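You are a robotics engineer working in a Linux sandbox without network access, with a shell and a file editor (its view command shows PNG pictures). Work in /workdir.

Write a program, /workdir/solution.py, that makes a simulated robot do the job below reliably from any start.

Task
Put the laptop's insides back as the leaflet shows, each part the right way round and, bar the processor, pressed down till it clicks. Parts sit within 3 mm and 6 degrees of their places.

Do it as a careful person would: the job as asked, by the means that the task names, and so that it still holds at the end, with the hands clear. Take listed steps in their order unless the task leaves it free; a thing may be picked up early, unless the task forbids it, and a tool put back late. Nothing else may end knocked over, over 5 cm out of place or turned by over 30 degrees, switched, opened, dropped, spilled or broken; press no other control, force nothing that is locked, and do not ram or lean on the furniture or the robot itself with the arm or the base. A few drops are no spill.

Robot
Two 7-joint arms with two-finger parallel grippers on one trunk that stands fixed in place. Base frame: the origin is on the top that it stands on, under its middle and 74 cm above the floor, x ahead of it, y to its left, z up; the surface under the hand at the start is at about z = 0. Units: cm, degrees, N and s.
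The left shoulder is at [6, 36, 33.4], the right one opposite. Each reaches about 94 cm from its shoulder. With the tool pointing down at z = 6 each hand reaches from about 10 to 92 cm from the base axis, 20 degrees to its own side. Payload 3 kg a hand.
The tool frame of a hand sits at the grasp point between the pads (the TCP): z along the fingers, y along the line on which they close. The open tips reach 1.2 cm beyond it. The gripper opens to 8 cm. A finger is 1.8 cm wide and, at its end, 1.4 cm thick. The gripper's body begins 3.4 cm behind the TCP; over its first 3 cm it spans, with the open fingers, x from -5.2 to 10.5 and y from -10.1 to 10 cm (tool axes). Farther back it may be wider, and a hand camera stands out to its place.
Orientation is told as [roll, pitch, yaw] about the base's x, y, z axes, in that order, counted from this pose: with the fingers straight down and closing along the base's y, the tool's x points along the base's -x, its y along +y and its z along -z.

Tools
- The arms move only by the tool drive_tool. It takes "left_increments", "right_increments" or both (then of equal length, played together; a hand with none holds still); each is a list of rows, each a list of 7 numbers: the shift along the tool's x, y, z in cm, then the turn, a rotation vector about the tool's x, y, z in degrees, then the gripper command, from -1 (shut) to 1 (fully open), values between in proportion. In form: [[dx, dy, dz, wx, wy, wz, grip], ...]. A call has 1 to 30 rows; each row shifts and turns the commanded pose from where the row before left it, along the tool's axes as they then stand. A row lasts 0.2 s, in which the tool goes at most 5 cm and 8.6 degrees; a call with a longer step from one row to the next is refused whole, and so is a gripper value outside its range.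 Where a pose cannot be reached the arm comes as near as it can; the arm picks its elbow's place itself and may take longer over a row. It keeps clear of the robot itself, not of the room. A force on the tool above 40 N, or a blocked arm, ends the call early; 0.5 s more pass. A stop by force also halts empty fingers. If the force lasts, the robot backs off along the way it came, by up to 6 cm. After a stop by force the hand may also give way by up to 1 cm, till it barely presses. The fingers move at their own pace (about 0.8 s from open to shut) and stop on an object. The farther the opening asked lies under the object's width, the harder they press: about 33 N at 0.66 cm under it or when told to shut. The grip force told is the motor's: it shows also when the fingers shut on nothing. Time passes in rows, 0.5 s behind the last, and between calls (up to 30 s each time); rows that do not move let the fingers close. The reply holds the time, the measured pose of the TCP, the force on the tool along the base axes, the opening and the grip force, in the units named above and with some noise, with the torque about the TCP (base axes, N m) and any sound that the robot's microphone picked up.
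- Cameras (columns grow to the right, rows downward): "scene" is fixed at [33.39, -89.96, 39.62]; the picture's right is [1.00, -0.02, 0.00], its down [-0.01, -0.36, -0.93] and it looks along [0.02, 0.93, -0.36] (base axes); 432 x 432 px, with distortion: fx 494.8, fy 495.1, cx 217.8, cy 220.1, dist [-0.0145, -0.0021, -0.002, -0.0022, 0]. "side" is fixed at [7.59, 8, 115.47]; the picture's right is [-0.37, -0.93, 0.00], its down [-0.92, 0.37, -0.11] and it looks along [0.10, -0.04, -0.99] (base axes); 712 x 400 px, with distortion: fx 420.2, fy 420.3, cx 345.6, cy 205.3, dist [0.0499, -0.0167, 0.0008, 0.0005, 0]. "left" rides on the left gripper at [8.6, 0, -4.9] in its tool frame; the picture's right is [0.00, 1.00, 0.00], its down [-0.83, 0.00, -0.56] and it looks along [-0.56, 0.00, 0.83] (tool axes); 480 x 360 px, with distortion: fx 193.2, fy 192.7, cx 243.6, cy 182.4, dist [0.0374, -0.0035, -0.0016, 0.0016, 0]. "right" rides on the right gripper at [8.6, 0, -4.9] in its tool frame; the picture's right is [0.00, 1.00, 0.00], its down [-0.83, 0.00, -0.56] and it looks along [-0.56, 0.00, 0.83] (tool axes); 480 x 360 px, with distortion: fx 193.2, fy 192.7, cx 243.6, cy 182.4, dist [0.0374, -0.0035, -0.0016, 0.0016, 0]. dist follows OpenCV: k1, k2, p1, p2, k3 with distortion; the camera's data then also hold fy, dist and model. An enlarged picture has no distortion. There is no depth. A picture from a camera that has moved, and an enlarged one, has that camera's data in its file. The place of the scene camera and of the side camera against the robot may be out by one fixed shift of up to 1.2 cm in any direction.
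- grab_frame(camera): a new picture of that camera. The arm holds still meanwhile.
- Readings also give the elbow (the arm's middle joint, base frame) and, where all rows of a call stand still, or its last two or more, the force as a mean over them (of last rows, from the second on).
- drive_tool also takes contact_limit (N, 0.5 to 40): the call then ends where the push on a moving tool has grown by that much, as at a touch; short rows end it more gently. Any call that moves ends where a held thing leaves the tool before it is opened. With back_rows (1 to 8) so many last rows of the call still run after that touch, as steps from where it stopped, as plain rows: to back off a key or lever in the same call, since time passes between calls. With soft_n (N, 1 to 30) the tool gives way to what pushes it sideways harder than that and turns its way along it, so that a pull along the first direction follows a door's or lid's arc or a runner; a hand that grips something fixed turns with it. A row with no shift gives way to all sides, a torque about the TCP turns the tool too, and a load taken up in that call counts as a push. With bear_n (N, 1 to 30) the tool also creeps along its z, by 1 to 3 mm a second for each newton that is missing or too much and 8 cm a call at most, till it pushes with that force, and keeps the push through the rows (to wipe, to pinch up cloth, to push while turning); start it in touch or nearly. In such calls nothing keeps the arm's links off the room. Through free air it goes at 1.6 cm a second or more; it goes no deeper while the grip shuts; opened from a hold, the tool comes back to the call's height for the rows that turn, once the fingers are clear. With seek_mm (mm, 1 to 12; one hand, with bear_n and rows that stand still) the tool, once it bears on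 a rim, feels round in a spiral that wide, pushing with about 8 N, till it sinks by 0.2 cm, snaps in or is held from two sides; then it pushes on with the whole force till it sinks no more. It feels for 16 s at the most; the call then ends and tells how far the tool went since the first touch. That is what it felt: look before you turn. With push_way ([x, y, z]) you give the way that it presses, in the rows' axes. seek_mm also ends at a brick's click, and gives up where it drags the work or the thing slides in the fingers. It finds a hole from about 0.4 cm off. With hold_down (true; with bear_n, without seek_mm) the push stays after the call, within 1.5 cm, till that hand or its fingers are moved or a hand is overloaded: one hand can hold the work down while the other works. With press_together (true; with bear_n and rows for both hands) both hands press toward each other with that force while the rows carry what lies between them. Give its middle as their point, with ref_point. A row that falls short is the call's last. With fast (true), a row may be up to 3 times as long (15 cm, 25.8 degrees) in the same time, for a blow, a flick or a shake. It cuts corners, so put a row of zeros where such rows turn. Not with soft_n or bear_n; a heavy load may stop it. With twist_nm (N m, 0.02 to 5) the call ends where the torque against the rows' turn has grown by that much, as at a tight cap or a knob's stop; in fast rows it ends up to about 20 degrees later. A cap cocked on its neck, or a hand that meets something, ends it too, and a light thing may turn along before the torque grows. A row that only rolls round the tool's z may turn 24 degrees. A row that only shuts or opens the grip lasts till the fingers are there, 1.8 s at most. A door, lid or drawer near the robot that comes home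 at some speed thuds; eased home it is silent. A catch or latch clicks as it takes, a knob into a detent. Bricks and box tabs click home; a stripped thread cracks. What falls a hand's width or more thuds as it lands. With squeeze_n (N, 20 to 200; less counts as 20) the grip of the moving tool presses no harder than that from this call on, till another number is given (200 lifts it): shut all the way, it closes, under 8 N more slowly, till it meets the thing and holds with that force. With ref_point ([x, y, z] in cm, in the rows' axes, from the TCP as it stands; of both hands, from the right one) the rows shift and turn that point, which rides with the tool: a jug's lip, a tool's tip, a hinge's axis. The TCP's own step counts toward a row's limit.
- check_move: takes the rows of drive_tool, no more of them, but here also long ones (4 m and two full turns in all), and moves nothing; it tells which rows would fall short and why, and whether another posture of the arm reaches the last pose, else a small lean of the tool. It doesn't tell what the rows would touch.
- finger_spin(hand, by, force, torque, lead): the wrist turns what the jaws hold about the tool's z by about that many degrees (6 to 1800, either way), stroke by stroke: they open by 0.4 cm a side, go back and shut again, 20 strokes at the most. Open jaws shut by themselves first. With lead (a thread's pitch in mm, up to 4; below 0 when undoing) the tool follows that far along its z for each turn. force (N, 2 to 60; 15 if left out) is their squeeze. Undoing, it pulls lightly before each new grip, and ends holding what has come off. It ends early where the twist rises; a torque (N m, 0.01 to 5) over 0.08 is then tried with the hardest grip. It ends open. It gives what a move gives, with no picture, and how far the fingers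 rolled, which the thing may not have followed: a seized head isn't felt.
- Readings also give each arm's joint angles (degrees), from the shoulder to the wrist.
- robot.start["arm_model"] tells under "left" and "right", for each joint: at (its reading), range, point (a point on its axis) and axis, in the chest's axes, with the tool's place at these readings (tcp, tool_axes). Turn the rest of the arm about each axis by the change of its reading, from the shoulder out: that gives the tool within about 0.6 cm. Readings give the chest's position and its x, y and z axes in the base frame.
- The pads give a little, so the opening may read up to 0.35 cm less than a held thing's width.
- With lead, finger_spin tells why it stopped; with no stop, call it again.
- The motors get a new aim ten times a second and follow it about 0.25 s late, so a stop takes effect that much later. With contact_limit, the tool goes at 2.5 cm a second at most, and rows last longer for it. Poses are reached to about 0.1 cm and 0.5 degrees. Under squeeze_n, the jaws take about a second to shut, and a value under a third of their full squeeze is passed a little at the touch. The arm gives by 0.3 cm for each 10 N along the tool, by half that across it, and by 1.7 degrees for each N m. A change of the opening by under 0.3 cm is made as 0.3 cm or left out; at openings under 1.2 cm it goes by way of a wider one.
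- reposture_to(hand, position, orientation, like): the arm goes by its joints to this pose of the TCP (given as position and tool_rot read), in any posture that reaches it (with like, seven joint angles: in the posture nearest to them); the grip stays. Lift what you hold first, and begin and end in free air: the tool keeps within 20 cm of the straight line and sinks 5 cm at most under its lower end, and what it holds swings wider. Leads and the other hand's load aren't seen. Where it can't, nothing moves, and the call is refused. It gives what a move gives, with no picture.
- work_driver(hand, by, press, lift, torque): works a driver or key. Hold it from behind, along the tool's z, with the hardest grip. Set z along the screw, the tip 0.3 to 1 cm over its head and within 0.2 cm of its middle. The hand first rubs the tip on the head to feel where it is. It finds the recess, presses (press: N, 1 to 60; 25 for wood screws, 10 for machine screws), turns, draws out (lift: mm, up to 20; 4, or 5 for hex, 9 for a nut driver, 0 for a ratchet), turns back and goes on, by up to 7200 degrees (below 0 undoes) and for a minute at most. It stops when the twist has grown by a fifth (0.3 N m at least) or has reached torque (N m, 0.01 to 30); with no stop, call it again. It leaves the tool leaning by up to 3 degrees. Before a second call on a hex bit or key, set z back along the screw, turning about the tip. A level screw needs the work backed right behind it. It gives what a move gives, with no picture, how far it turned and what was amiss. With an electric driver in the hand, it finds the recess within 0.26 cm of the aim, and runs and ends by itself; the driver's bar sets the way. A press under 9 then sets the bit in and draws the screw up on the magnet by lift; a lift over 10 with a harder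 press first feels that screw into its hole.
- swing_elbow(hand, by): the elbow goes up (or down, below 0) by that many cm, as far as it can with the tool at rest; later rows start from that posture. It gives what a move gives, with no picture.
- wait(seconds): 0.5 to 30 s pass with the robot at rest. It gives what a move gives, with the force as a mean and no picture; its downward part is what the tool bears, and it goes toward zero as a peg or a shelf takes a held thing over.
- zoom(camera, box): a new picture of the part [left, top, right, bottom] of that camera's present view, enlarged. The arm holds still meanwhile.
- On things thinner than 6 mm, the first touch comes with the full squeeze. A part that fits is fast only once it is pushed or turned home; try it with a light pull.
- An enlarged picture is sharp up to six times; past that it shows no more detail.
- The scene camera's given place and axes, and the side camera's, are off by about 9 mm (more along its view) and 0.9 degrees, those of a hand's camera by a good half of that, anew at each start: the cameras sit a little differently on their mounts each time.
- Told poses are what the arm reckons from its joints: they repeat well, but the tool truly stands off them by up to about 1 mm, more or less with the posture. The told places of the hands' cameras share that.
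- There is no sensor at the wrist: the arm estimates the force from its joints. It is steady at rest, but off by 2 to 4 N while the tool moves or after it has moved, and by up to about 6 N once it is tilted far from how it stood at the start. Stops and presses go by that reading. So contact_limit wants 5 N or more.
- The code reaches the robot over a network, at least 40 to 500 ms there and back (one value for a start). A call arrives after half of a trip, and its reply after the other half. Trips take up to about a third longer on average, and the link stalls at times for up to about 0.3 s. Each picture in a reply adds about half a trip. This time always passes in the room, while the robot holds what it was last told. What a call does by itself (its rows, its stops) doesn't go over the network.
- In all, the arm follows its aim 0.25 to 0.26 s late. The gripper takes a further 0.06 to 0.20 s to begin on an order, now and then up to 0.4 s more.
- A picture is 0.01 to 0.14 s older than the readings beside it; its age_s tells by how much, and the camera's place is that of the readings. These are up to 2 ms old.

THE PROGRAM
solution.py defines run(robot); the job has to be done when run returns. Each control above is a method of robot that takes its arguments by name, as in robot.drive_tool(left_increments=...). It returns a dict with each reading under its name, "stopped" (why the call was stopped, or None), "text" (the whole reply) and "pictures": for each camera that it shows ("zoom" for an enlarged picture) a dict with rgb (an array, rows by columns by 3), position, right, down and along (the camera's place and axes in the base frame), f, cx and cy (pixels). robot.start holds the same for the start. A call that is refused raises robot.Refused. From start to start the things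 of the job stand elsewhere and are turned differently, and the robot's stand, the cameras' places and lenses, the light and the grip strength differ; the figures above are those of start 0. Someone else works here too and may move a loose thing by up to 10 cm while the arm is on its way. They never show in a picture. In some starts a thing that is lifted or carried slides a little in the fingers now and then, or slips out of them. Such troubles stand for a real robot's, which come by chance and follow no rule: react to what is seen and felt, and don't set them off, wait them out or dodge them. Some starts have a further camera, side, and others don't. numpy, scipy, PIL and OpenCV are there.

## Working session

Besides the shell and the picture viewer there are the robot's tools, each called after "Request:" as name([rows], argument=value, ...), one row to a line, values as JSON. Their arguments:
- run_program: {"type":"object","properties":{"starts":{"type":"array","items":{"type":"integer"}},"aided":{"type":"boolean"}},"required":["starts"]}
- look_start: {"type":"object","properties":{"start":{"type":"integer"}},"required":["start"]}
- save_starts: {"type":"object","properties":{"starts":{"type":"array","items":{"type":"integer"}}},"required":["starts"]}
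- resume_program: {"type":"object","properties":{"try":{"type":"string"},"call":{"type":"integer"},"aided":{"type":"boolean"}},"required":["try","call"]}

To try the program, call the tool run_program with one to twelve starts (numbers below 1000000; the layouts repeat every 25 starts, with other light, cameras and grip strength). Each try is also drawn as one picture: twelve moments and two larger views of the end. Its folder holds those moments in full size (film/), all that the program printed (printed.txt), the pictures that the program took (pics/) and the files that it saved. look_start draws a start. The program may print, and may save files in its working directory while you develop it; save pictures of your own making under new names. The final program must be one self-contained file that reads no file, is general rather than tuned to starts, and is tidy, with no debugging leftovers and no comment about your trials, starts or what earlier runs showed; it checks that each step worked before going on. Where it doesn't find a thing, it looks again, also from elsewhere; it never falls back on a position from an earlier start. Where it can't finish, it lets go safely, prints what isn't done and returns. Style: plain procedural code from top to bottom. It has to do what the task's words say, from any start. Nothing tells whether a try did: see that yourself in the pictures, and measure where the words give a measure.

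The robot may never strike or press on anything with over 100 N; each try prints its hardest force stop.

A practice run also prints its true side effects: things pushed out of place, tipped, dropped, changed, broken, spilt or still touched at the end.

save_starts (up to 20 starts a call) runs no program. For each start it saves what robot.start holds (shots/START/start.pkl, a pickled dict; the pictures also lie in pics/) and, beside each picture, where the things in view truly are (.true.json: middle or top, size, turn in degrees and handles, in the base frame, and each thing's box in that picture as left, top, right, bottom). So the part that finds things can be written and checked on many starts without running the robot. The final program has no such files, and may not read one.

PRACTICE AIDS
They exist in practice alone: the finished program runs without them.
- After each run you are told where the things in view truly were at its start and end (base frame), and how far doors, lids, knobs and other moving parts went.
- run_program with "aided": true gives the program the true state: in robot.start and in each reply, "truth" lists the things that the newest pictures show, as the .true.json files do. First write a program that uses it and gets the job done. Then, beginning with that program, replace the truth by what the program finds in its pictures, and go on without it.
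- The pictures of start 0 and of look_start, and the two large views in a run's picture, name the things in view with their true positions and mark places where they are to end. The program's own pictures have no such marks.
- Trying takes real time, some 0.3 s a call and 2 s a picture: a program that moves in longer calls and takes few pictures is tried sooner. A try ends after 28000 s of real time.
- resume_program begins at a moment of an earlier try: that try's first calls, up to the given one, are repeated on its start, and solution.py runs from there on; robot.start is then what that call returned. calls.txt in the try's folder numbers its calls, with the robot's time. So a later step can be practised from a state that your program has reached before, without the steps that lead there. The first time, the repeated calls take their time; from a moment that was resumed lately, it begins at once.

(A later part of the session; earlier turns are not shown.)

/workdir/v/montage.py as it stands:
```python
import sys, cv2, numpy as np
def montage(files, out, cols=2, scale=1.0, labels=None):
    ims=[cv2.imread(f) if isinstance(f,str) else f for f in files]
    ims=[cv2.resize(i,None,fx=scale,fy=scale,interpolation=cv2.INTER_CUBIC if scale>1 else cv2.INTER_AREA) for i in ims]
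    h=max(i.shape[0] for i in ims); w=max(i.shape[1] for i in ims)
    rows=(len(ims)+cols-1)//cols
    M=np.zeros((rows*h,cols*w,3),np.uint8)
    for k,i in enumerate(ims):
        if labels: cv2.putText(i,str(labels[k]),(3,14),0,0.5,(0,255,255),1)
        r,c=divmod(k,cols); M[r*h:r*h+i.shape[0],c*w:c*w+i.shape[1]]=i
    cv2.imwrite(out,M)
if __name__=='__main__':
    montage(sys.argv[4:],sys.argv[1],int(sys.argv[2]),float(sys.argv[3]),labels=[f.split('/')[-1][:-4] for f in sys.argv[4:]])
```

View /workdir/v/m1.png

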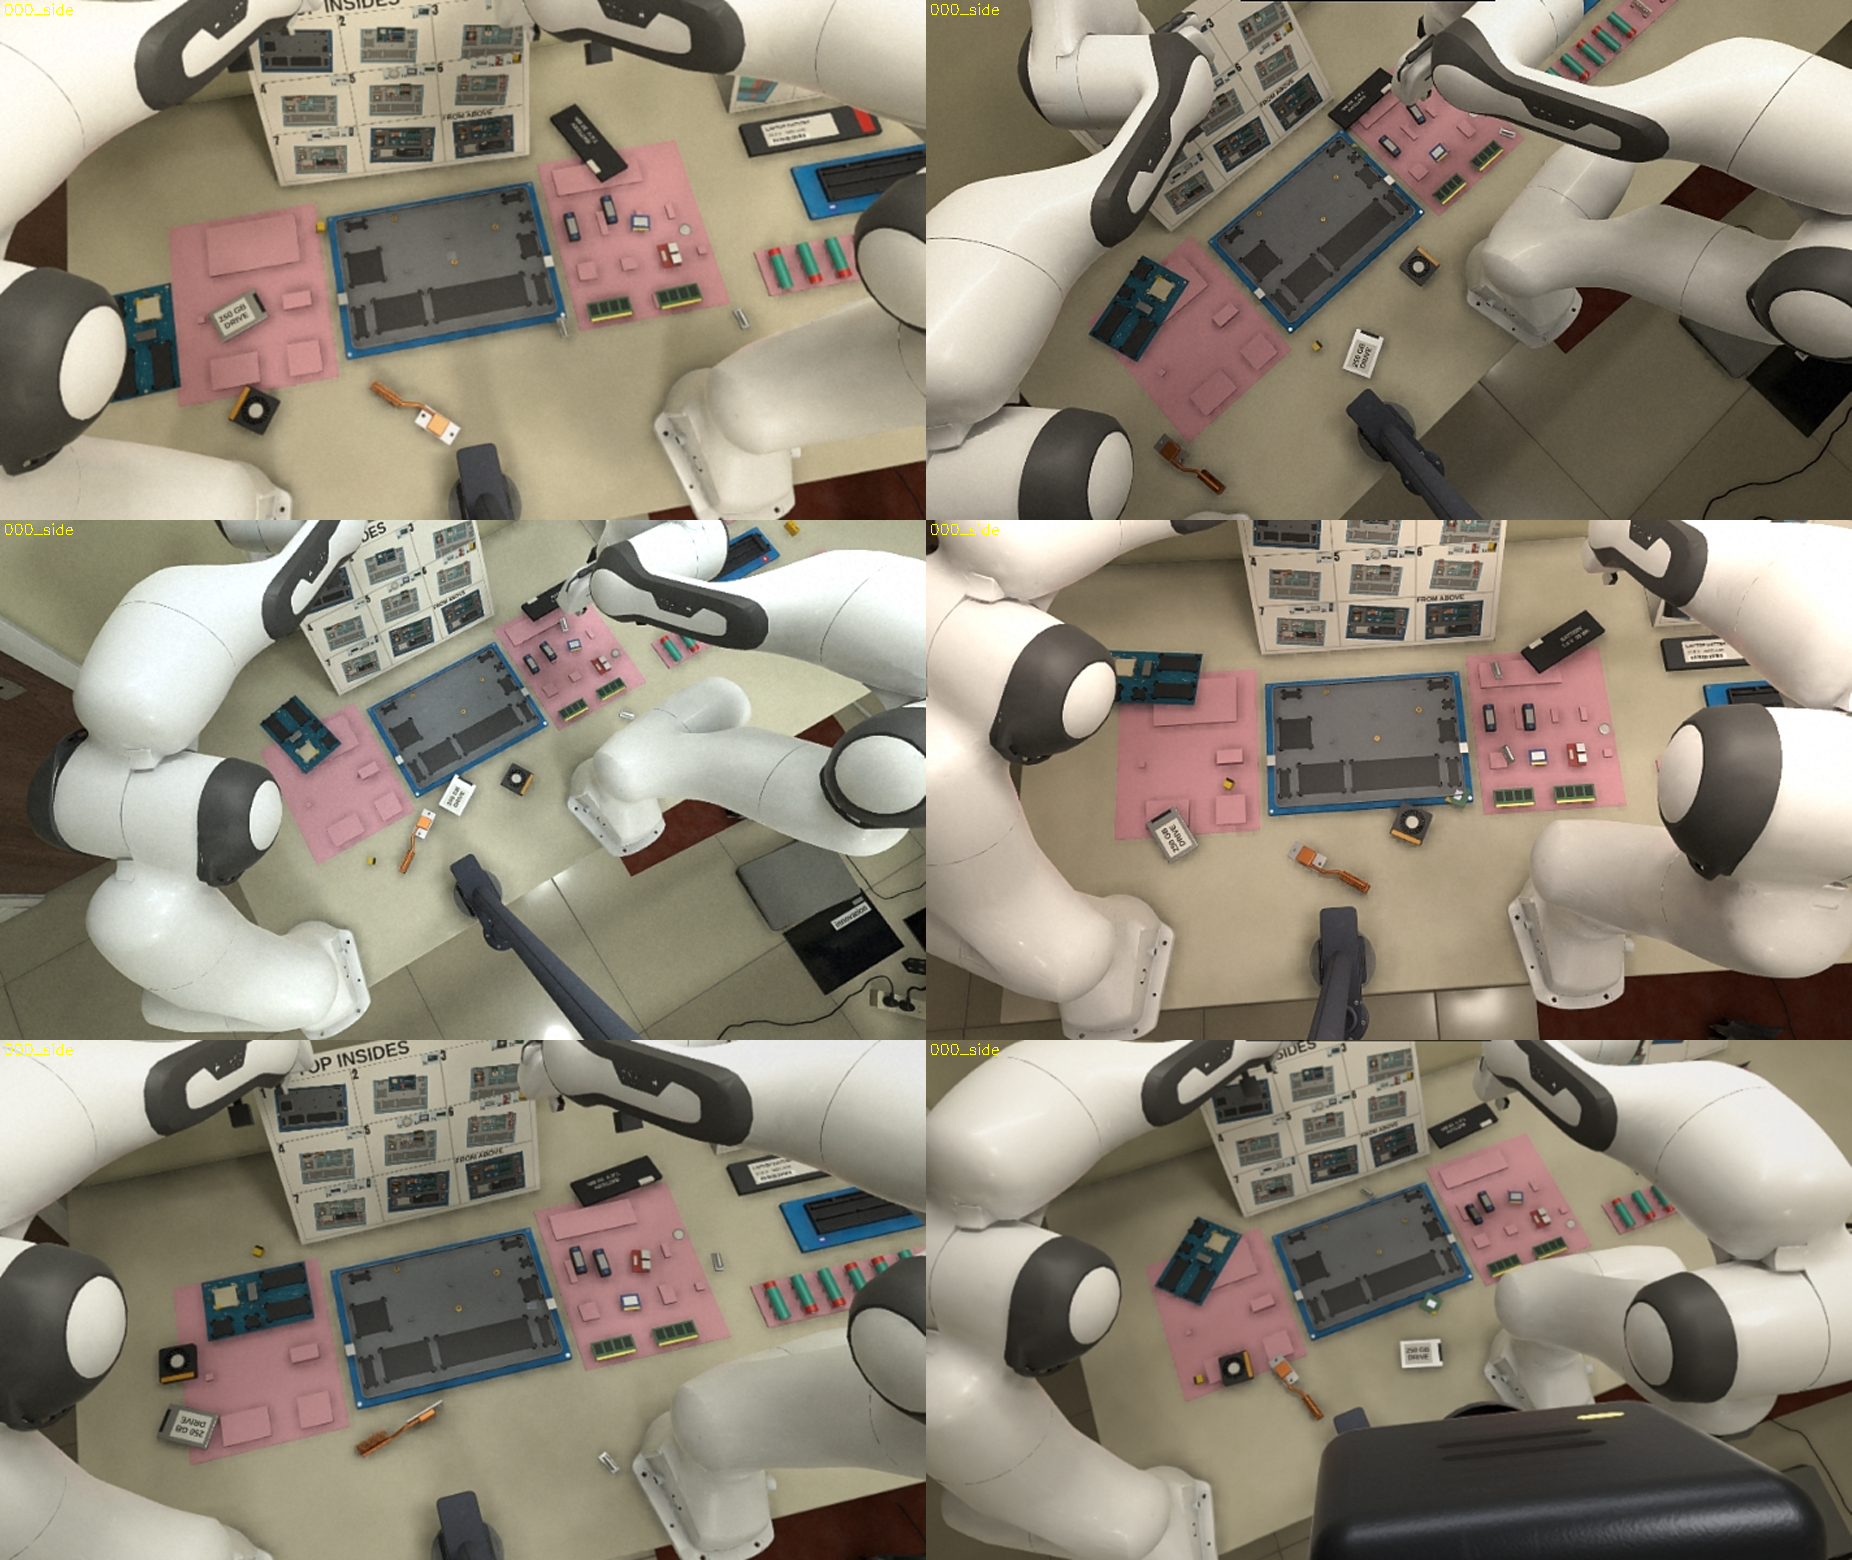

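View /workdir/v/m2.png

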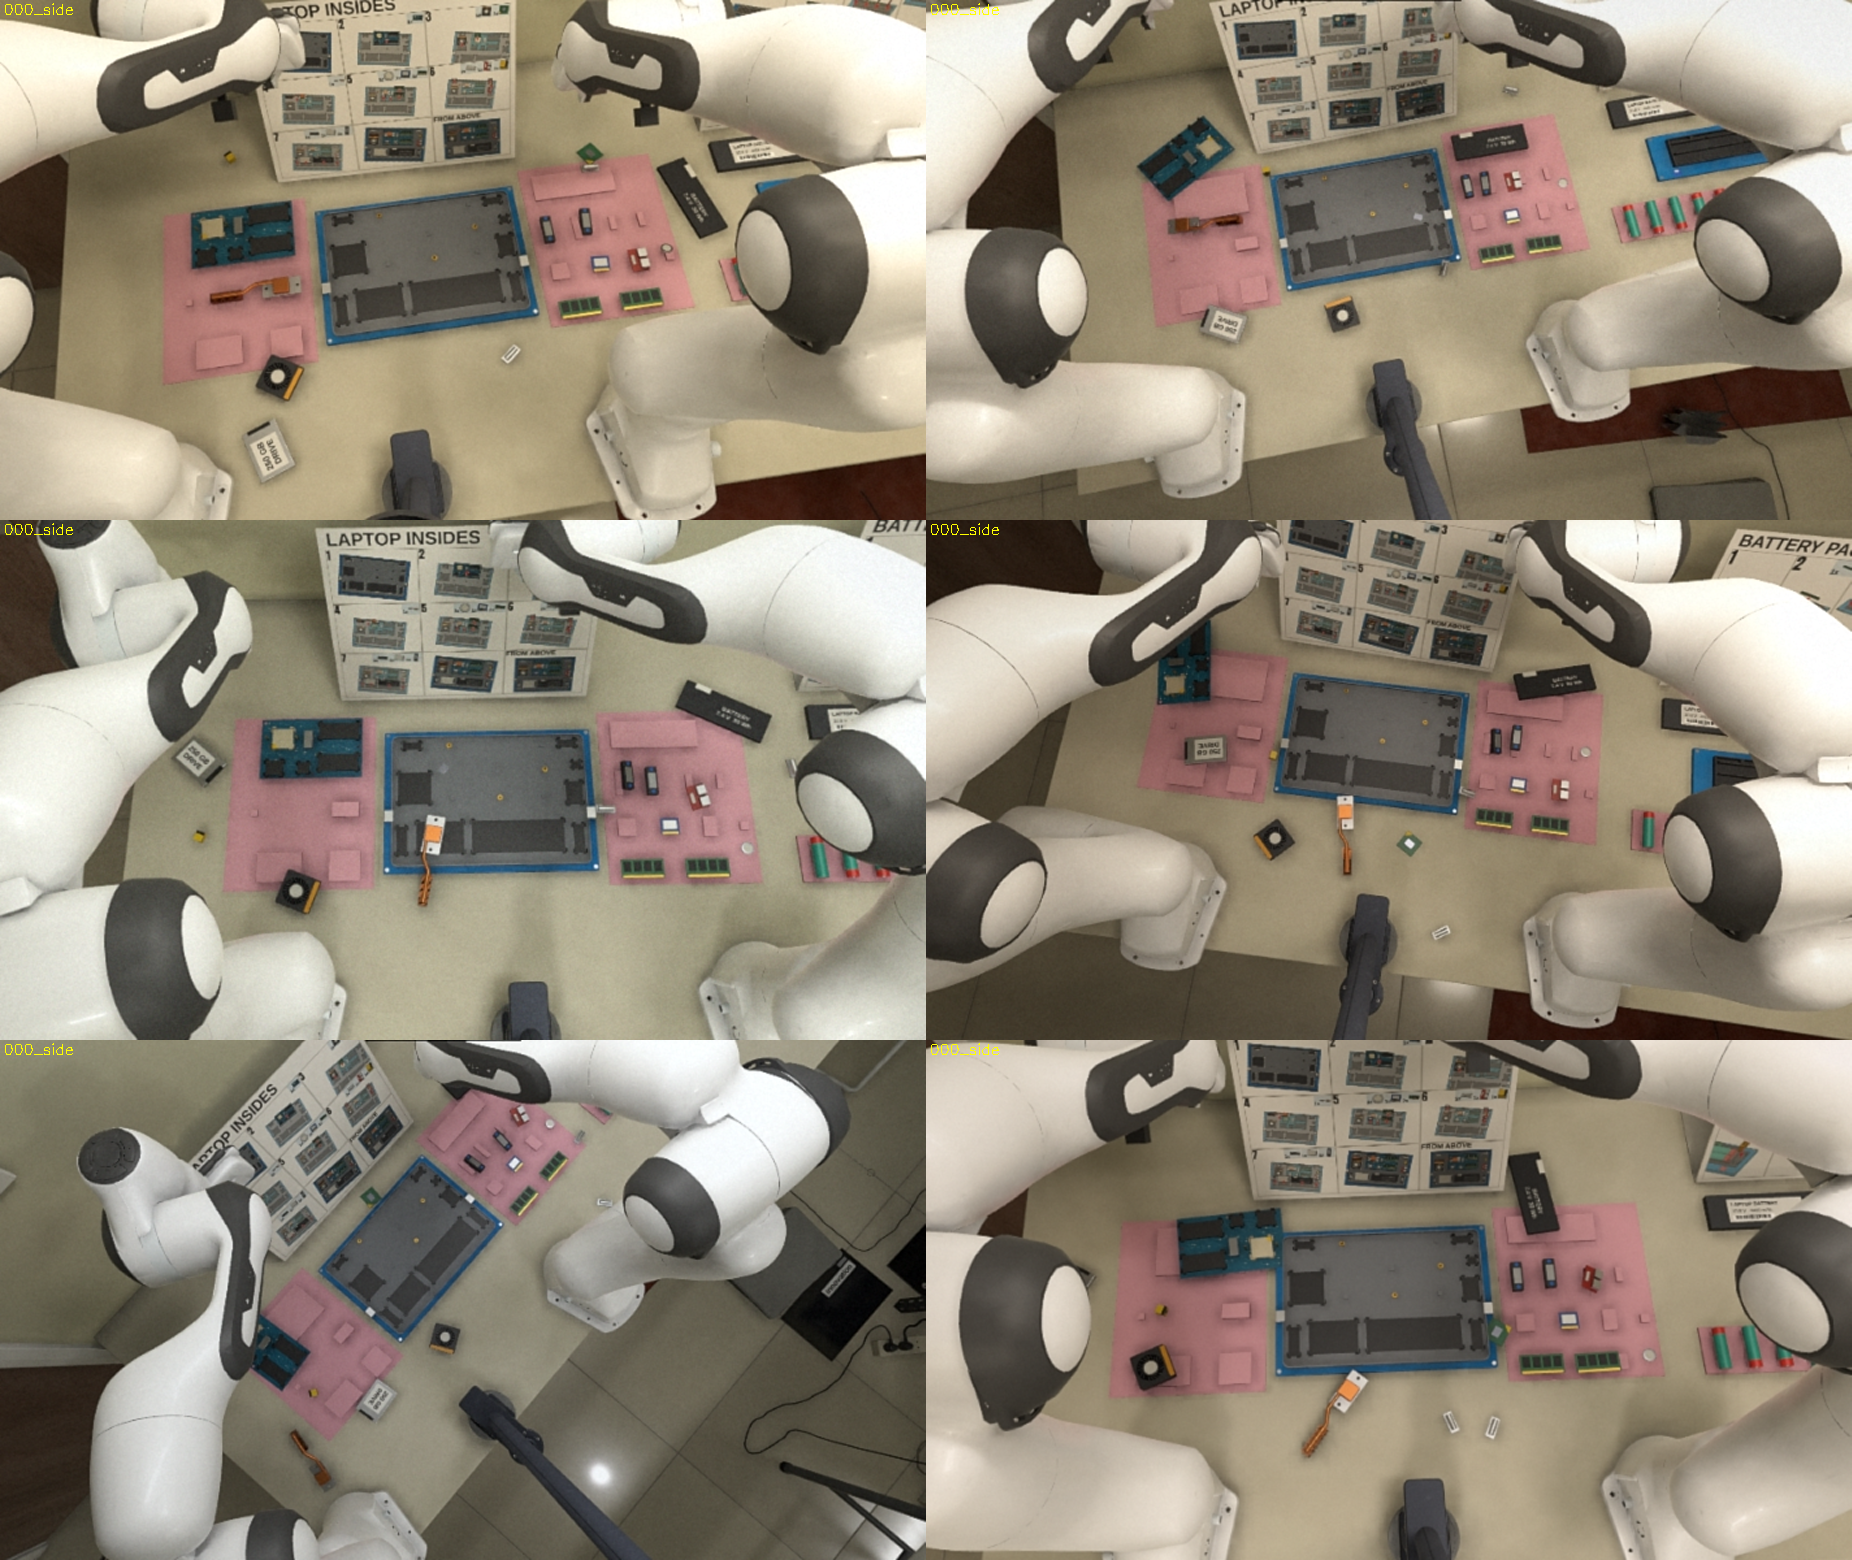

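Request:
save_starts(starts=[13,14,15,16,17,18,19,20,21,22,23,24,25,26,50,51])

```text
shots/13: start.pkl, pics/000_scene.true.json, pics/000_right.true.json, pics/000_left.true.json, pics/000_side.true.json
shots/14: start.pkl, pics/000_scene.true.json, pics/000_right.true.json, pics/000_left.true.json, pics/000_side.true.json
shots/15: start.pkl, pics/000_scene.true.json, pics/000_right.true.json, pics/000_left.true.json, pics/000_side.true.json
shots/16: start.pkl, pics/000_scene.true.json, pics/000_right.true.json, pics/000_left.true.json, pics/000_side.true.json
shots/17: start.pkl, pics/000_scene.true.json, pics/000_right.true.json, pics/000_left.true.json, pics/000_side.true.json
shots/18: start.pkl, pics/000_scene.true.json, pics/000_right.true.json, pics/000_left.true.json, pics/000_side.true.json
shots/19: start.pkl, pics/000_scene.true.json, pics/000_right.true.json, pics/000_left.true.json, pics/000_side.true.json
shots/20: start.pkl, pics/000_scene.true.json, pics/000_right.true.json, pics/000_left.true.json, pics/000_side.true.json
shots/21: start.pkl, pics/000_scene.true.json, pics/000_right.true.json, pics/000_left.true.json, pics/000_side.true.json
shots/22: start.pkl, pics/000_scene.true.json, pics/000_right.true.json, pics/000_left.true.json, pics/000_side.true.json
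shots/23: start.pkl, pics/000_scene.true.json, pics/000_right.true.json, pics/000_left.true.json, pics/000_side.true.json
shots/24: start.pkl, pics/000_scene.true.json, pics/000_right.true.json, pics/000_left.true.json, pics/000_side.true.json
shots/25: start.pkl, pics/000_scene.true.json, pics/000_right.true.json, pics/000_left.true.json, pics/000_side.true.json
shots/26: start.pkl, pics/000_scene.true.json, pics/000_right.true.json, pics/000_left.true.json, pics/000_side.true.json
shots/50: start.pkl, pics/000_scene.true.json, pics/000_right.true.json, pics/000_left.true.json, pics/000_side.true.json
shots/51: start.pkl, pics/000_scene.true.json, pics/000_right.true.json, pics/000_left.true.json, pics/000_side.true.json
```

```bash
cd /workdir; python3 - <<'E'
import json, os, pickle
names=None
rows={}
for s in list(range(27))+[50,51]:
    d=json.load(open(f'/workdir/shots/{s}/pics/000_scene.true.json'))
    st=pickle.load(open(f'/workdir/shots/{s}/start.pkl','rb'))
    if s>=13:
      print(s, list(st['pictures']), len(d['things']), '; '.join(f"{t['name'][:5]} {t['centre'][0]:.0f},{t['centre'][1]:.0f},{t['centre'][2]} y{t['yaw']:.0f} t{t['tilt']}" for t in d['things']))
E
```

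```text
13 ['scene', 'right', 'left', 'side'] 16 proce 15,-24,0.2 y74 t0; main  44,28,1.1 y16 t1; cooli 49,5,1.2 y78 t10; hard  21,16,0.8 y75 t7; flat  56,-49,0.9 y-168 t3; speak 37,-39,0.8 y-88 t0; speak 39,-43,1.4 y-90 t0; lid h 28,-43,0.8 y144 t0; lid h 45,-42,1.4 y127 t0; power 27,23,0.8 y-132 t0; port  37,-54,1.2 y-110 t12; memor 25,-40,1.0 y-90 t0; memor 25,-50,1.0 y-90 t0; radio 31,-45,1.0 y-90 t0; coin  26,-57,0.4 y-101 t0; heat  19,-16,1.5 y0 t5
14 ['scene', 'right', 'left', 'side'] 16 proce 37,-56,0.7 y-10 t12; main  48,20,1.7 y-83 t0; cooli 17,16,0.6 y156 t0; hard  10,3,0.4 y108 t0; flat  51,-46,1.1 y-144 t5; speak 39,-38,1.4 y-90 t0; speak 38,-41,1.0 y-84 t22; lid h 36,-64,0.6 y36 t0; lid h 29,-37,1.1 y83 t33; power 51,-5,0.6 y-56 t0; port  31,-52,1.3 y-90 t0; memor 25,-40,1.0 y-90 t0; memor 25,-50,1.0 y-90 t0; radio 39,-49,1.0 y-66 t0; coin  26,-57,0.4 y-83 t0; heat  33,15,1.3 y62 t4
15 ['scene', 'right', 'left', 'side'] 16 proce 34,-5,1.1 y-131 t0; main  46,40,1.7 y-56 t0; cooli 22,28,1.2 y-71 t10; hard  20,13,0.4 y-98 t0; flat  53,-32,0.9 y-149 t7; speak 39,-18,1.4 y-90 t0; speak 40,-21,0.8 y-92 t0; lid h 51,-22,0.8 y-87 t0; lid h 9,-21,0.6 y16 t0; power 31,40,0.8 y-77 t0; port  38,-28,1.2 y-116 t14; memor 25,-20,1.0 y-90 t0; memor 25,-30,1.0 y-90 t0; radio 31,-25,1.0 y-90 t0; coin  33,-36,0.4 y-82 t0; heat  24,41,1.3 y-67 t4
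16 ['scene', 'right', 'left', 'side'] 16 proce 42,-31,1.0 y-103 t0; main  39,28,1.4 y110 t3; cooli 19,-2,0.6 y61 t0; hard  23,15,1.1 y172 t10; flat  52,-52,1.1 y-2 t5; speak 39,-38,1.4 y-90 t0; speak 38,-41,0.8 y-92 t0; lid h 51,-26,0.6 y73 t0; lid h 15,-61,0.6 y-104 t0; power 13,22,0.6 y62 t0; port  31,-52,1.3 y-90 t0; memor 25,-40,1.0 y-90 t0; memor 37,-50,0.8 y-88 t15; radio 31,-45,1.0 y-90 t0; coin  29,-56,0.4 y-111 t0; heat  18,-12,1.2 y-18 t1
17 ['scene', 'right', 'left', 'side'] 16 proce 25,-25,1.1 y-156 t2; main  48,27,1.3 y-170 t5; cooli 13,-17,0.6 y-72 t0; hard  17,5,0.4 y114 t0; flat  40,-60,0.9 y-98 t3; speak 40,-39,1.0 y-84 t22; speak 41,-44,0.8 y-91 t0; lid h 50,-55,0.8 y88 t0; lid h 50,-32,0.6 y-106 t0; power 58,9,0.6 y75 t0; port  38,-49,1.3 y-84 t0; memor 25,-40,1.0 y-90 t0; memor 25,-50,1.0 y-90 t0; radio 31,-45,1.0 y-90 t0; coin  28,-57,0.4 y-105 t0; heat  22,22,1.1 y-164 t9
18 ['scene', 'right', 'left', 'side'] 16 proce 28,-24,0.9 y5 t15; main  50,27,1.7 y170 t0; cooli 30,22,1.1 y-107 t6; hard  14,0,0.4 y24 t0; flat  10,-17,0.5 y-82 t0; speak 39,-28,1.4 y-90 t0; speak 39,-33,1.4 y-90 t0; lid h 64,-28,0.6 y18 t0; lid h 26,-52,0.6 y-156 t0; power 16,12,0.6 y161 t0; port  31,-42,1.3 y-90 t0; memor 25,-30,1.0 y-90 t0; memor 25,-40,1.0 y-90 t0; radio 31,-35,1.0 y-85 t0; coin  39,-39,1.0 y-90 t0; heat  41,43,0.9 y161 t7
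19 ['scene', 'right', 'left', 'side'] 16 proce 40,-1,1.1 y61 t0; main  22,23,2.0 y-107 t2; cooli 20,5,0.6 y-34 t0; hard  44,27,1.2 y-23 t0; flat  12,-13,0.5 y110 t0; speak 39,-18,1.4 y-90 t0; speak 38,-21,1.0 y-96 t21; lid h 36,-43,0.6 y116 t0; lid h 46,-33,0.8 y47 t0; power 21,49,0.6 y-10 t0; port  39,-27,1.0 y-72 t10; memor 25,-20,1.0 y-90 t0; memor 25,-30,1.0 y-90 t0; radio 31,-25,1.0 y-90 t0; coin  35,-36,0.4 y-103 t0; heat  35,32,1.4 y-90 t0
20 ['scene', 'right', 'left', 'side'] 16 proce 34,-17,1.1 y-78 t0; main  46,14,1.7 y-90 t0; cooli 34,33,0.6 y-64 t0; hard  22,28,0.6 y-10 t3; flat  56,-46,0.6 y-58 t1; speak 38,-38,1.4 y-90 t0; speak 41,-41,0.8 y-89 t0; lid h 11,-55,0.6 y11 t0; lid h 28,-46,0.8 y55 t0; power 50,-3,0.6 y32 t0; port  31,-52,1.3 y-90 t0; memor 25,-40,1.0 y-90 t0; memor 25,-50,1.0 y-90 t0; radio 33,-45,0.8 y-85 t17; coin  43,-55,0.4 y-114 t0; heat  22,-3,1.5 y26 t3
21 ['scene', 'right', 'left', 'side'] 16 proce 6,-16,0.2 y94 t0; main  52,28,1.6 y-118 t5; cooli 35,32,1.3 y-13 t9; hard  19,19,0.8 y-173 t6; flat  40,-51,0.6 y149 t1; speak 37,-28,1.4 y-88 t0; speak 39,-37,1.1 y-74 t23; lid h 51,-25,0.8 y-20 t0; lid h 51,-11,0.6 y83 t0; power 29,27,1.2 y117 t29; port  31,-42,1.3 y-90 t0; memor 25,-30,1.0 y-90 t0; memor 25,-40,1.0 y-90 t0; radio 32,-35,1.0 y-75 t0; coin  27,-48,0.4 y-93 t0; heat  22,-10,1.5 y48 t3
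22 ['scene', 'right', 'left', 'side'] 16 proce 20,-12,0.2 y2 t0; main  52,20,1.6 y-128 t4; cooli 10,-9,0.6 y63 t0; hard  29,19,1.1 y30 t6; flat  53,-54,0.6 y-149 t1; speak 39,-38,1.4 y-92 t0; speak 40,-44,0.8 y-90 t0; lid h 56,-41,0.6 y119 t0; lid h 29,-41,0.8 y111 t107; power 52,-7,0.6 y161 t0; port  32,-52,1.3 y-86 t0; memor 25,-40,1.0 y-90 t0; memor 25,-50,1.0 y-90 t0; radio 31,-45,1.0 y-90 t0; coin  28,-56,0.4 y-111 t0; heat  13,19,0.9 y138 t7
23 ['scene', 'right', 'left', 'side'] 16 proce 50,-42,0.9 y-73 t18; main  53,16,1.5 y-126 t4; cooli 10,-10,0.6 y26 t0; hard  12,-22,0.4 y79 t0; flat  14,-60,0.5 y-1 t0; speak 39,-38,1.4 y-90 t0; speak 38,-41,1.0 y-90 t22; lid h 51,-56,0.8 y119 t0; lid h 13,-48,0.6 y-52 t0; power 52,-12,0.6 y42 t0; port  33,-52,1.3 y-96 t16; memor 25,-40,1.0 y-90 t0; memor 25,-50,1.0 y-90 t0; radio 31,-45,1.0 y-90 t0; coin  37,-58,0.4 y-81 t0; heat  23,34,0.9 y-42 t7
24 ['scene', 'right', 'left', 'side'] 16 proce 31,-33,1.1 y77 t2; main  49,25,1.4 y89 t4; cooli 31,8,1.1 y83 t6; hard  19,23,0.5 y165 t2; flat  47,-52,1.2 y-20 t6; speak 39,-38,1.4 y-90 t0; speak 40,-41,1.1 y-98 t24; lid h 9,-47,0.6 y102 t0; lid h 17,-48,0.6 y35 t0; power 58,11,0.6 y-49 t0; port  31,-52,1.3 y-90 t0; memor 25,-40,1.0 y-90 t0; memor 25,-50,1.0 y-90 t0; radio 31,-44,1.0 y-90 t0; coin  35,-56,0.4 y-113 t0; heat  23,-8,0.9 y93 t7
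25 ['scene', 'right', 'left', 'side'] 16 proce 23,-0,0.8 y-69 t15; main  55,33,1.4 y-177 t3; cooli 24,43,1.2 y67 t7; hard  12,22,0.4 y-71 t0; flat  46,-33,1.1 y103 t5; speak 38,-19,0.8 y-97 t0; speak 39,-23,1.4 y-90 t0; lid h 29,-22,0.8 y137 t0; lid h 39,-44,0.6 y-171 t0; power 42,21,1.6 y-178 t0; port  33,-32,1.3 y-97 t15; memor 25,-20,1.0 y-90 t0; memor 25,-30,1.0 y-90 t0; radio 31,-25,1.0 y-90 t0; coin  35,-37,0.4 y-94 t0; heat  36,52,1.0 y-142 t6
26 ['scene', 'right', 'left', 'side'] 16 proce 38,-2,1.1 y0 t0; main  33,47,1.0 y-178 t1; cooli 20,31,0.7 y-35 t2; hard  34,32,0.6 y-69 t0; flat  54,-29,1.0 y21 t4; speak 39,-22,1.4 y-90 t0; speak 41,-29,0.8 y-90 t0; lid h 23,-17,1.2 y7 t21; lid h 20,-45,0.6 y-171 t0; power 47,17,0.9 y85 t73; port  31,-36,1.3 y-90 t0; memor 25,-25,1.0 y-90 t0; memor 25,-36,1.0 y-88 t0; radio 38,-34,1.0 y-104 t0; coin  35,-40,0.4 y-88 t0; heat  15,7,0.9 y-133 t7
50 ['scene', 'right', 'left', 'side'] 16 proce 23,-0,0.8 y-69 t15; main  55,33,1.4 y-177 t3; cooli 24,43,1.2 y67 t7; hard  12,22,0.4 y-71 t0; flat  46,-33,1.1 y103 t5; speak 38,-19,0.8 y-97 t0; speak 39,-23,1.4 y-90 t0; lid h 29,-22,0.8 y137 t0; lid h 39,-44,0.6 y-171 t0; power 42,21,1.6 y-178 t0; port  33,-32,1.3 y-97 t15; memor 25,-20,1.0 y-90 t0; memor 25,-30,1.0 y-90 t0; radio 31,-25,1.0 y-90 t0; coin  35,-37,0.4 y-94 t0; heat  36,52,1.0 y-142 t6
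51 ['scene', 'right', 'left', 'side'] 16 proce 38,-2,1.1 y0 t0; main  33,47,1.0 y-178 t1; cooli 20,31,0.7 y-35 t2; hard  34,32,0.6 y-69 t0; flat  54,-29,1.0 y21 t4; speak 39,-22,1.4 y-90 t0; speak 41,-29,0.8 y-90 t0; lid h 23,-17,1.2 y7 t21; lid h 20,-45,0.6 y-171 t0; power 47,17,0.9 y85 t73; port  31,-36,1.3 y-90 t0; memor 25,-25,1.0 y-90 t0; memor 25,-36,1.0 y-88 t0; radio 38,-34,1.0 y-104 t0; coin  35,-40,0.4 y-88 t0; heat  15,7,0.9 y-133 t7
```

```bash
cd /workdir; cat > lib0.py <<'E'
import numpy as np, cv2, pickle, time
from scipy.spatial.transform import Rotation as Rot
R0=np.diag([-1.,1,-1])
def rot(rpy): return Rot.from_euler('xyz',rpy,degrees=True).as_matrix()@R0
class S: pass
st=S()
def note(r):
    st.last=r
    return r
def pose(h):
    return np.array(st.last[h+'_position']), rot(st.last[h+'_tool_rot'])
def rows_to(h,p,R,grip,step=4.0,ang=8.0,frm=None):
    p0,Ra=frm or pose(h)
    rv=Rot.from_matrix(Ra.T@R).as_rotvec()
    n=int(max(1,np.ceil(np.linalg.norm(p-p0)/step),np.ceil(np.degrees(np.linalg.norm(rv))/ang)))
    rows=[];Rc=Ra
    for i in range(n):
        d=Rc.T@((np.array(p)-p0)/n)
        rows.append([*map(float,d),*map(float,np.degrees(rv/n)),grip])
        Rc=Rc@Rot.from_rotvec(rv/n).as_matrix()
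    return rows
def move(h,p,rpy=(0,0,0),grip=1,**kw):
    R=rot(rpy) if np.shape(rpy)==(3,) else rpy
    rows=rows_to(h,np.array(p,float),R,grip)
    for i in range(0,len(rows),30):
        r=note(st.robot.drive_tool(**{h+'_increments':rows[i:i+30]},**kw))
        if r['stopped']: print('stopped',r['stopped']); break
    return r
E
cat > ex1.py <<'E'
def run(robot):
    st.robot=robot; note(robot.start)
    out={}
    t=time.time()
    r=move('left',[40,40,35])
    print(r['text'], r['pictures'].keys(), time.time()-t)
    r=move('right',[50,0,35])
    print(r['text'])
    r=move('right',[52,0,30],(0,-15,0))
    print(r['text'])
    t=time.time()
    r=robot.grab_frame(camera='right'); out['g']=r
    print(r['text'], time.time()-t)
    for i,(a,b) in enumerate([(a,b) for b in (60,150,240) for a in (90,190,290)]):
        t=time.time()
        r=robot.zoom(camera='right',box=[a,b,a+120,b+100]); out[i]=r
        print(r['pictures']['zoom']['rgb'].shape, time.time()-t)
    print(r['text'], {k:v for k,v in r['pictures']['zoom'].items() if k!='rgb'})
    pickle.dump(out,open('ex1.pkl','wb'))
E
cat lib0.py ex1.py > solution.py
```

```text
(no output)
```

Request:
run_program(starts=[0], aided=true)

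```text
start 0: the program ran to its end; ended at 5 s after 13 calls; force stops 0; side effects: none; picture: runs/004_start0/film.png
truly, at the start (base frame, cm): processor middle [22.9, -0.1, 0.8], turned -69.0 degrees; main board middle [55.4, 33.0, 1.4], turned -177.0 degrees; cooling fan middle [24.3, 43.0, 1.2], turned 67.0 degrees; hard drive middle [12.0, 21.6, 0.4], turned -71.0 degrees; flat battery middle [46.4, -33.1, 1.1], turned 103.0 degrees; speaker middle [37.6, -19.4, 0.8], turned -97.0 degrees; speaker middle [38.9, -22.7, 1.4], turned -90.0 degrees; lid hinge middle [29.0, -22.0, 0.8], turned 137.0 degrees; lid hinge middle [39.0, -44.3, 0.6], turned -171.0 degrees; power jack middle [42.0, 20.9, 1.6], turned -178.0 degrees; port board middle [33.3, -31.7, 1.3], turned -97.0 degrees; memory stick middle [24.6, -20.0, 1.0], turned -90.0 degrees; memory stick middle [24.6, -30.2, 1.0], turned -90.0 degrees; radio card middle [31.4, -25.0, 1.0], turned -90.0 degrees; coin cell middle [34.8, -36.7, 0.4], turned -94.0 degrees; heat sink middle [36.2, 52.3, 1.0], turned -142.0 degrees
truly, at the end (base frame, cm): processor middle [22.9, -0.1, 0.8], turned -69.0 degrees; main board middle [55.4, 33.0, 1.4], turned -177.0 degrees; cooling fan middle [24.3, 43.0, 1.2], turned 67.0 degrees; hard drive middle [12.0, 21.6, 0.4], turned -71.0 degrees; flat battery middle [46.4, -33.1, 1.1], turned 103.0 degrees; speaker middle [37.6, -19.4, 0.8], turned -97.0 degrees; speaker middle [38.9, -22.7, 1.4], turned -90.0 degrees; lid hinge middle [29.0, -22.0, 0.8], turned 137.0 degrees; lid hinge middle [39.0, -44.3, 0.6], turned -171.0 degrees; power jack middle [42.0, 20.9, 1.6], turned -178.0 degrees; port board middle [33.3, -31.7, 1.3], turned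 -97.0 degrees; memory stick middle [24.6, -20.0, 1.0], turned -90.0 degrees; memory stick middle [24.6, -30.2, 1.0], turned -90.0 degrees; radio card middle [31.4, -25.0, 1.0], turned -90.0 degrees; coin cell middle [34.8, -36.7, 0.4], turned -94.0 degrees; heat sink middle [36.2, 52.3, 1.0], turned -142.0 degrees
t_tool_rot: [-0.1, 0.1, 0.1]
right_force: [-1.3, 0.5, -0.2]
right_moment: [-0.25, 0.02, 0.05]
right_grip_width: 8.0
right_finger_force: 0.1
right_joint angles: [26.0, 10.1, 4.3, 117.4, -1.0, 52.6, 30.7]
right_elbow: [17.99, -29.5, 63.1]
left joints allow a turn about the tool's z of: [260.0, -180.0]
chest position: [0.01, -0.0, 33.4]
chest axes: [[1.0, 0.0002, 0.0], [-0.0002, 1.0, 0.0], [0.0, 0.0, 1.0]] dict_keys([]) 1.1686413288116455
time_s: 3.0
left_position: [39.97, 39.97, 35.02]
left_tool_rot: [0.0, 0.0, 0.0]
left_force: [0.8, -1.9, 0.6]
left_moment: [0.2, -0.06, -0.06]
left_grip_width: 8.0
left_finger_force: 0.1
left_joint angles: [-1.4, -38.5, -4.7, 151.6, -3.2, 66.8, -3.8]
left_elbow: [-7.21, 36.39, 63.3]
right_position: [49.98, -0.04, 35.0]
right_tool_rot: [-0.1, -0.1, 0.1]
right_force: [-0.8, 0.3, -0.6]
right_moment: [-0.08, 0.04, -0.14]
right_grip_width: 8.0
right_finger_force: 0.0
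right_joint angles: [30.7, 2.8, 8.7, 112.4, -0.6, 64.9, 39.6]
right_elbow: [13.7, -30.01, 64.6]
right joints allow a turn about the tool's z of: [80.0, -240.0]
chest position: [0.01, -0.0, 33.4]
chest axes: [[1.0, 0.0, 0.0], [0.0, 1.0, 0.0], [0.0, 0.0, 1.0]]
time_s: 4.1
left_position: [39.97, 39.96, 35.02]
left_tool_rot: [0.0, 0.0, 0.0]
left_force: [0.8, -1.9, 0.7]
left_moment: [0.2, -0.05, -0.05]
left_grip_width: 8.0
left_finger_force: 0.0
left_joint angles: [-1.4, -38.5, -4.7, 151.6, -3.2, 66.8, -3.8]
left_elbow: [-7.21, 36.39, 63.3]
right_position: [52.01, -0.09, 29.98]
right_tool_rot: [0.3, -15.0, -0.1]
right_force: [-0.6, -1.6, 0.3]
right_moment: [0.06, 0.12, -0.11]
right_grip_width: 8.0
right_finger_force: 0.0
right_joint angles: [31.3, 2.9, 8.5, 123.5, -14.5, 42.8, 49.6]
right_elbow: [13.7, -29.89, 64.6]
right joints allow a turn about the tool's z of: [70.0, -260.0]
chest position: [0.01, -0.0, 33.4]
chest axes: [[1.0, 0.0, 0.0], [0.0, 1.0, 0.0001], [0.0, -0.0001, 1.0]]
taken 0.8739044666290283
(358, 480, 3) 0.5691187381744385
(358, 480, 3) 0.4777185916900635
(358, 480, 3) 0.6059768199920654
(358, 480, 3) 0.49573445320129395
(358, 480, 3) 0.4821627140045166
(358, 480, 3) 0.42496538162231445
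(358, 480, 3) 0.4125974178314209
(358, 480, 3) 0.42414188385009766
(358, 480, 3) 0.5299692153930664
3.64 times; it has an f, cx and cy of its own {'position': array([42.46, -0.11, 32.57]), 'right': array([0.    , 1.    , 0.0051]), 'down': array([ 0.6528, -0.0039,  0.7575]), 'along': array([ 0.7575,  0.0034, -0.6528]), 'f': 703.8, 'cx': -136.4, 'cy': -205.3, 'age_s': 0.039}
```

```bash
cd /workdir; ls -R runs/004_start0 | head -60; cat runs/004_start0/calls.txt | cut -c1-200; python3 v/montage.py v/m1.png 3 1 runs/004_start0/pics/*zoom.png; python3 -c "
import pickle
d=pickle.load(open('runs/004_start0/ex1.pkl','rb'))
print(d['g'].keys()); print(d['g']['truth'])
"
```

```text
runs/004_start0:
calls.txt
ex1.pkl
film
film.png
pics
printed.txt
solution.py

runs/004_start0/film:
00_0s.png
01_0s.png
02_0s.png
03_5s.png
04_5s.png
05_5s.png
06_5s.png
07_5s.png
08_5s.png
09_5s.png
10_5s.png
11_5s.png

runs/004_start0/pics:
000_left.json
000_left.png
000_right.json
000_right.png
000_scene.json
000_scene.png
000_side.json
000_side.png
004_right.json
004_right.png
005_zoom.json
005_zoom.png
006_zoom.json
006_zoom.png
007_zoom.json
007_zoom.png
008_zoom.json
008_zoom.png
009_zoom.json
009_zoom.png
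010_zoom.json
010_zoom.png
011_zoom.json
011_zoom.png
012_zoom.json
012_zoom.png
013_zoom.json
013_zoom.png
1 1.6 s drive_tool
2 3.0 s drive_tool
3 4.1 s drive_tool
4 4.1 s grab_frame
5 4.2 s zoom
6 4.3 s zoom
7 4.4 s zoom
8 4.5 s zoom
9 4.7 s zoom
10 4.8 s zoom
11 4.9 s zoom
12 5.0 s zoom
13 5.1 s zoom
dict_keys(['stopped', 'text', 'taken', 'truth', 'pictures'])
[{'name': 'processor', 'centre': [22.9, -0.1, 0.8], 'size': [3.5, 3.5, 0.4], 'yaw': -69.0, 'tilt': 15, 'foot_top_z': [0.0, 1.6]}, {'name': 'main board', 'centre': [55.4, 33.0, 1.4], 'size': [17.0, 10.5, 1.8], 'yaw': -177.0, 'tilt': 3, 'foot_top_z': [0.0, 2.8]}, {'name': 'cooling fan', 'centre': [24.3, 43.0, 1.2], 'size': [5.6, 5.6, 1.1], 'yaw': 67.0, 'tilt': 7, 'foot_top_z': [0.2, 2.2]}, {'name': 'hard drive', 'centre': [12.0, 21.6, 0.4], 'size': [7.8, 5.4, 0.8], 'yaw': -71.0, 'tilt': 0, 'foot_top_z': [0.0, 0.8]}, {'name': 'flat battery', 'centre': [46.4, -33.1, 1.1], 'size': [15.0, 5.4, 0.9], 'yaw': 103.0, 'tilt': 5, 'foot_top_z': [0.0, 2.2]}, {'name': 'speaker', 'centre': [37.6, -19.4, 0.8], 'size': [1.8, 4.8, 1.1], 'yaw': -97.0, 'tilt': 0, 'foot_top_z': [0.2, 1.3]}, {'name': 'speaker', 'centre': [38.9, -22.7, 1.4], 'size': [1.8, 4.8, 1.1], 'yaw': -90.0, 'tilt': 0, 'foot_top_z': [0.8, 1.9]}, {'name': 'lid hinge', 'centre': [29.0, -22.0, 0.8], 'size': [3.2, 1.4, 1.2], 'yaw': 137.0, 'tilt': 0, 'foot_top_z': [0.2, 1.5]}, {'name': 'lid hinge', 'centre': [39.0, -44.3, 0.6], 'size': [3.2, 1.4, 1.2], 'yaw': -171.0, 'tilt': 0, 'foot_top_z': [0.0, 1.3]}, {'name': 'power jack', 'centre': [42.0, 20.9, 1.6], 'size': [1.6, 1.4, 1.2], 'yaw': -178.0, 'tilt': 0, 'foot_top_z': [1.0, 2.2]}, {'name': 'port board', 'centre': [33.3, -31.7, 1.3], 'size': [2.8, 4.0, 1.0], 'yaw': -97.0, 'tilt': 15, 'foot_top_z': [0.2, 2.3]}, {'name':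 'memory stick', 'centre': [24.6, -20.0, 1.0], 'size': [6.8, 3.0, 0.4], 'yaw': -90.0, 'tilt': 0, 'foot_top_z': [0.8, 1.2]}, {'name': 'memory stick', 'centre': [24.6, -30.2, 1.0], 'size': [6.8, 3.0, 0.4], 'yaw': -90.0, 'tilt': 0, 'foot_top_z': [0.8, 1.2]}, {'name': 'radio card', 'centre': [31.4, -25.0, 1.0], 'size': [3.0, 2.7, 0.4], 'yaw': -90.0, 'tilt': 0, 'foot_top_z': [0.8, 1.2]}, {'name': 'coin cell', 'centre': [34.8, -36.7, 0.4], 'size': [2.0, 2.0, 0.3], 'yaw': -94.0, 'tilt': 0, 'foot_top_z': [0.2, 0.5]}, {'name': 'heat sink', 'centre': [36.2, 52.3, 1.0], 'size': [14.5, 3.0, 2.4], 'yaw': -142.0, 'tilt': 6, 'foot_top_z': [-1.0, 2.9]}]
```

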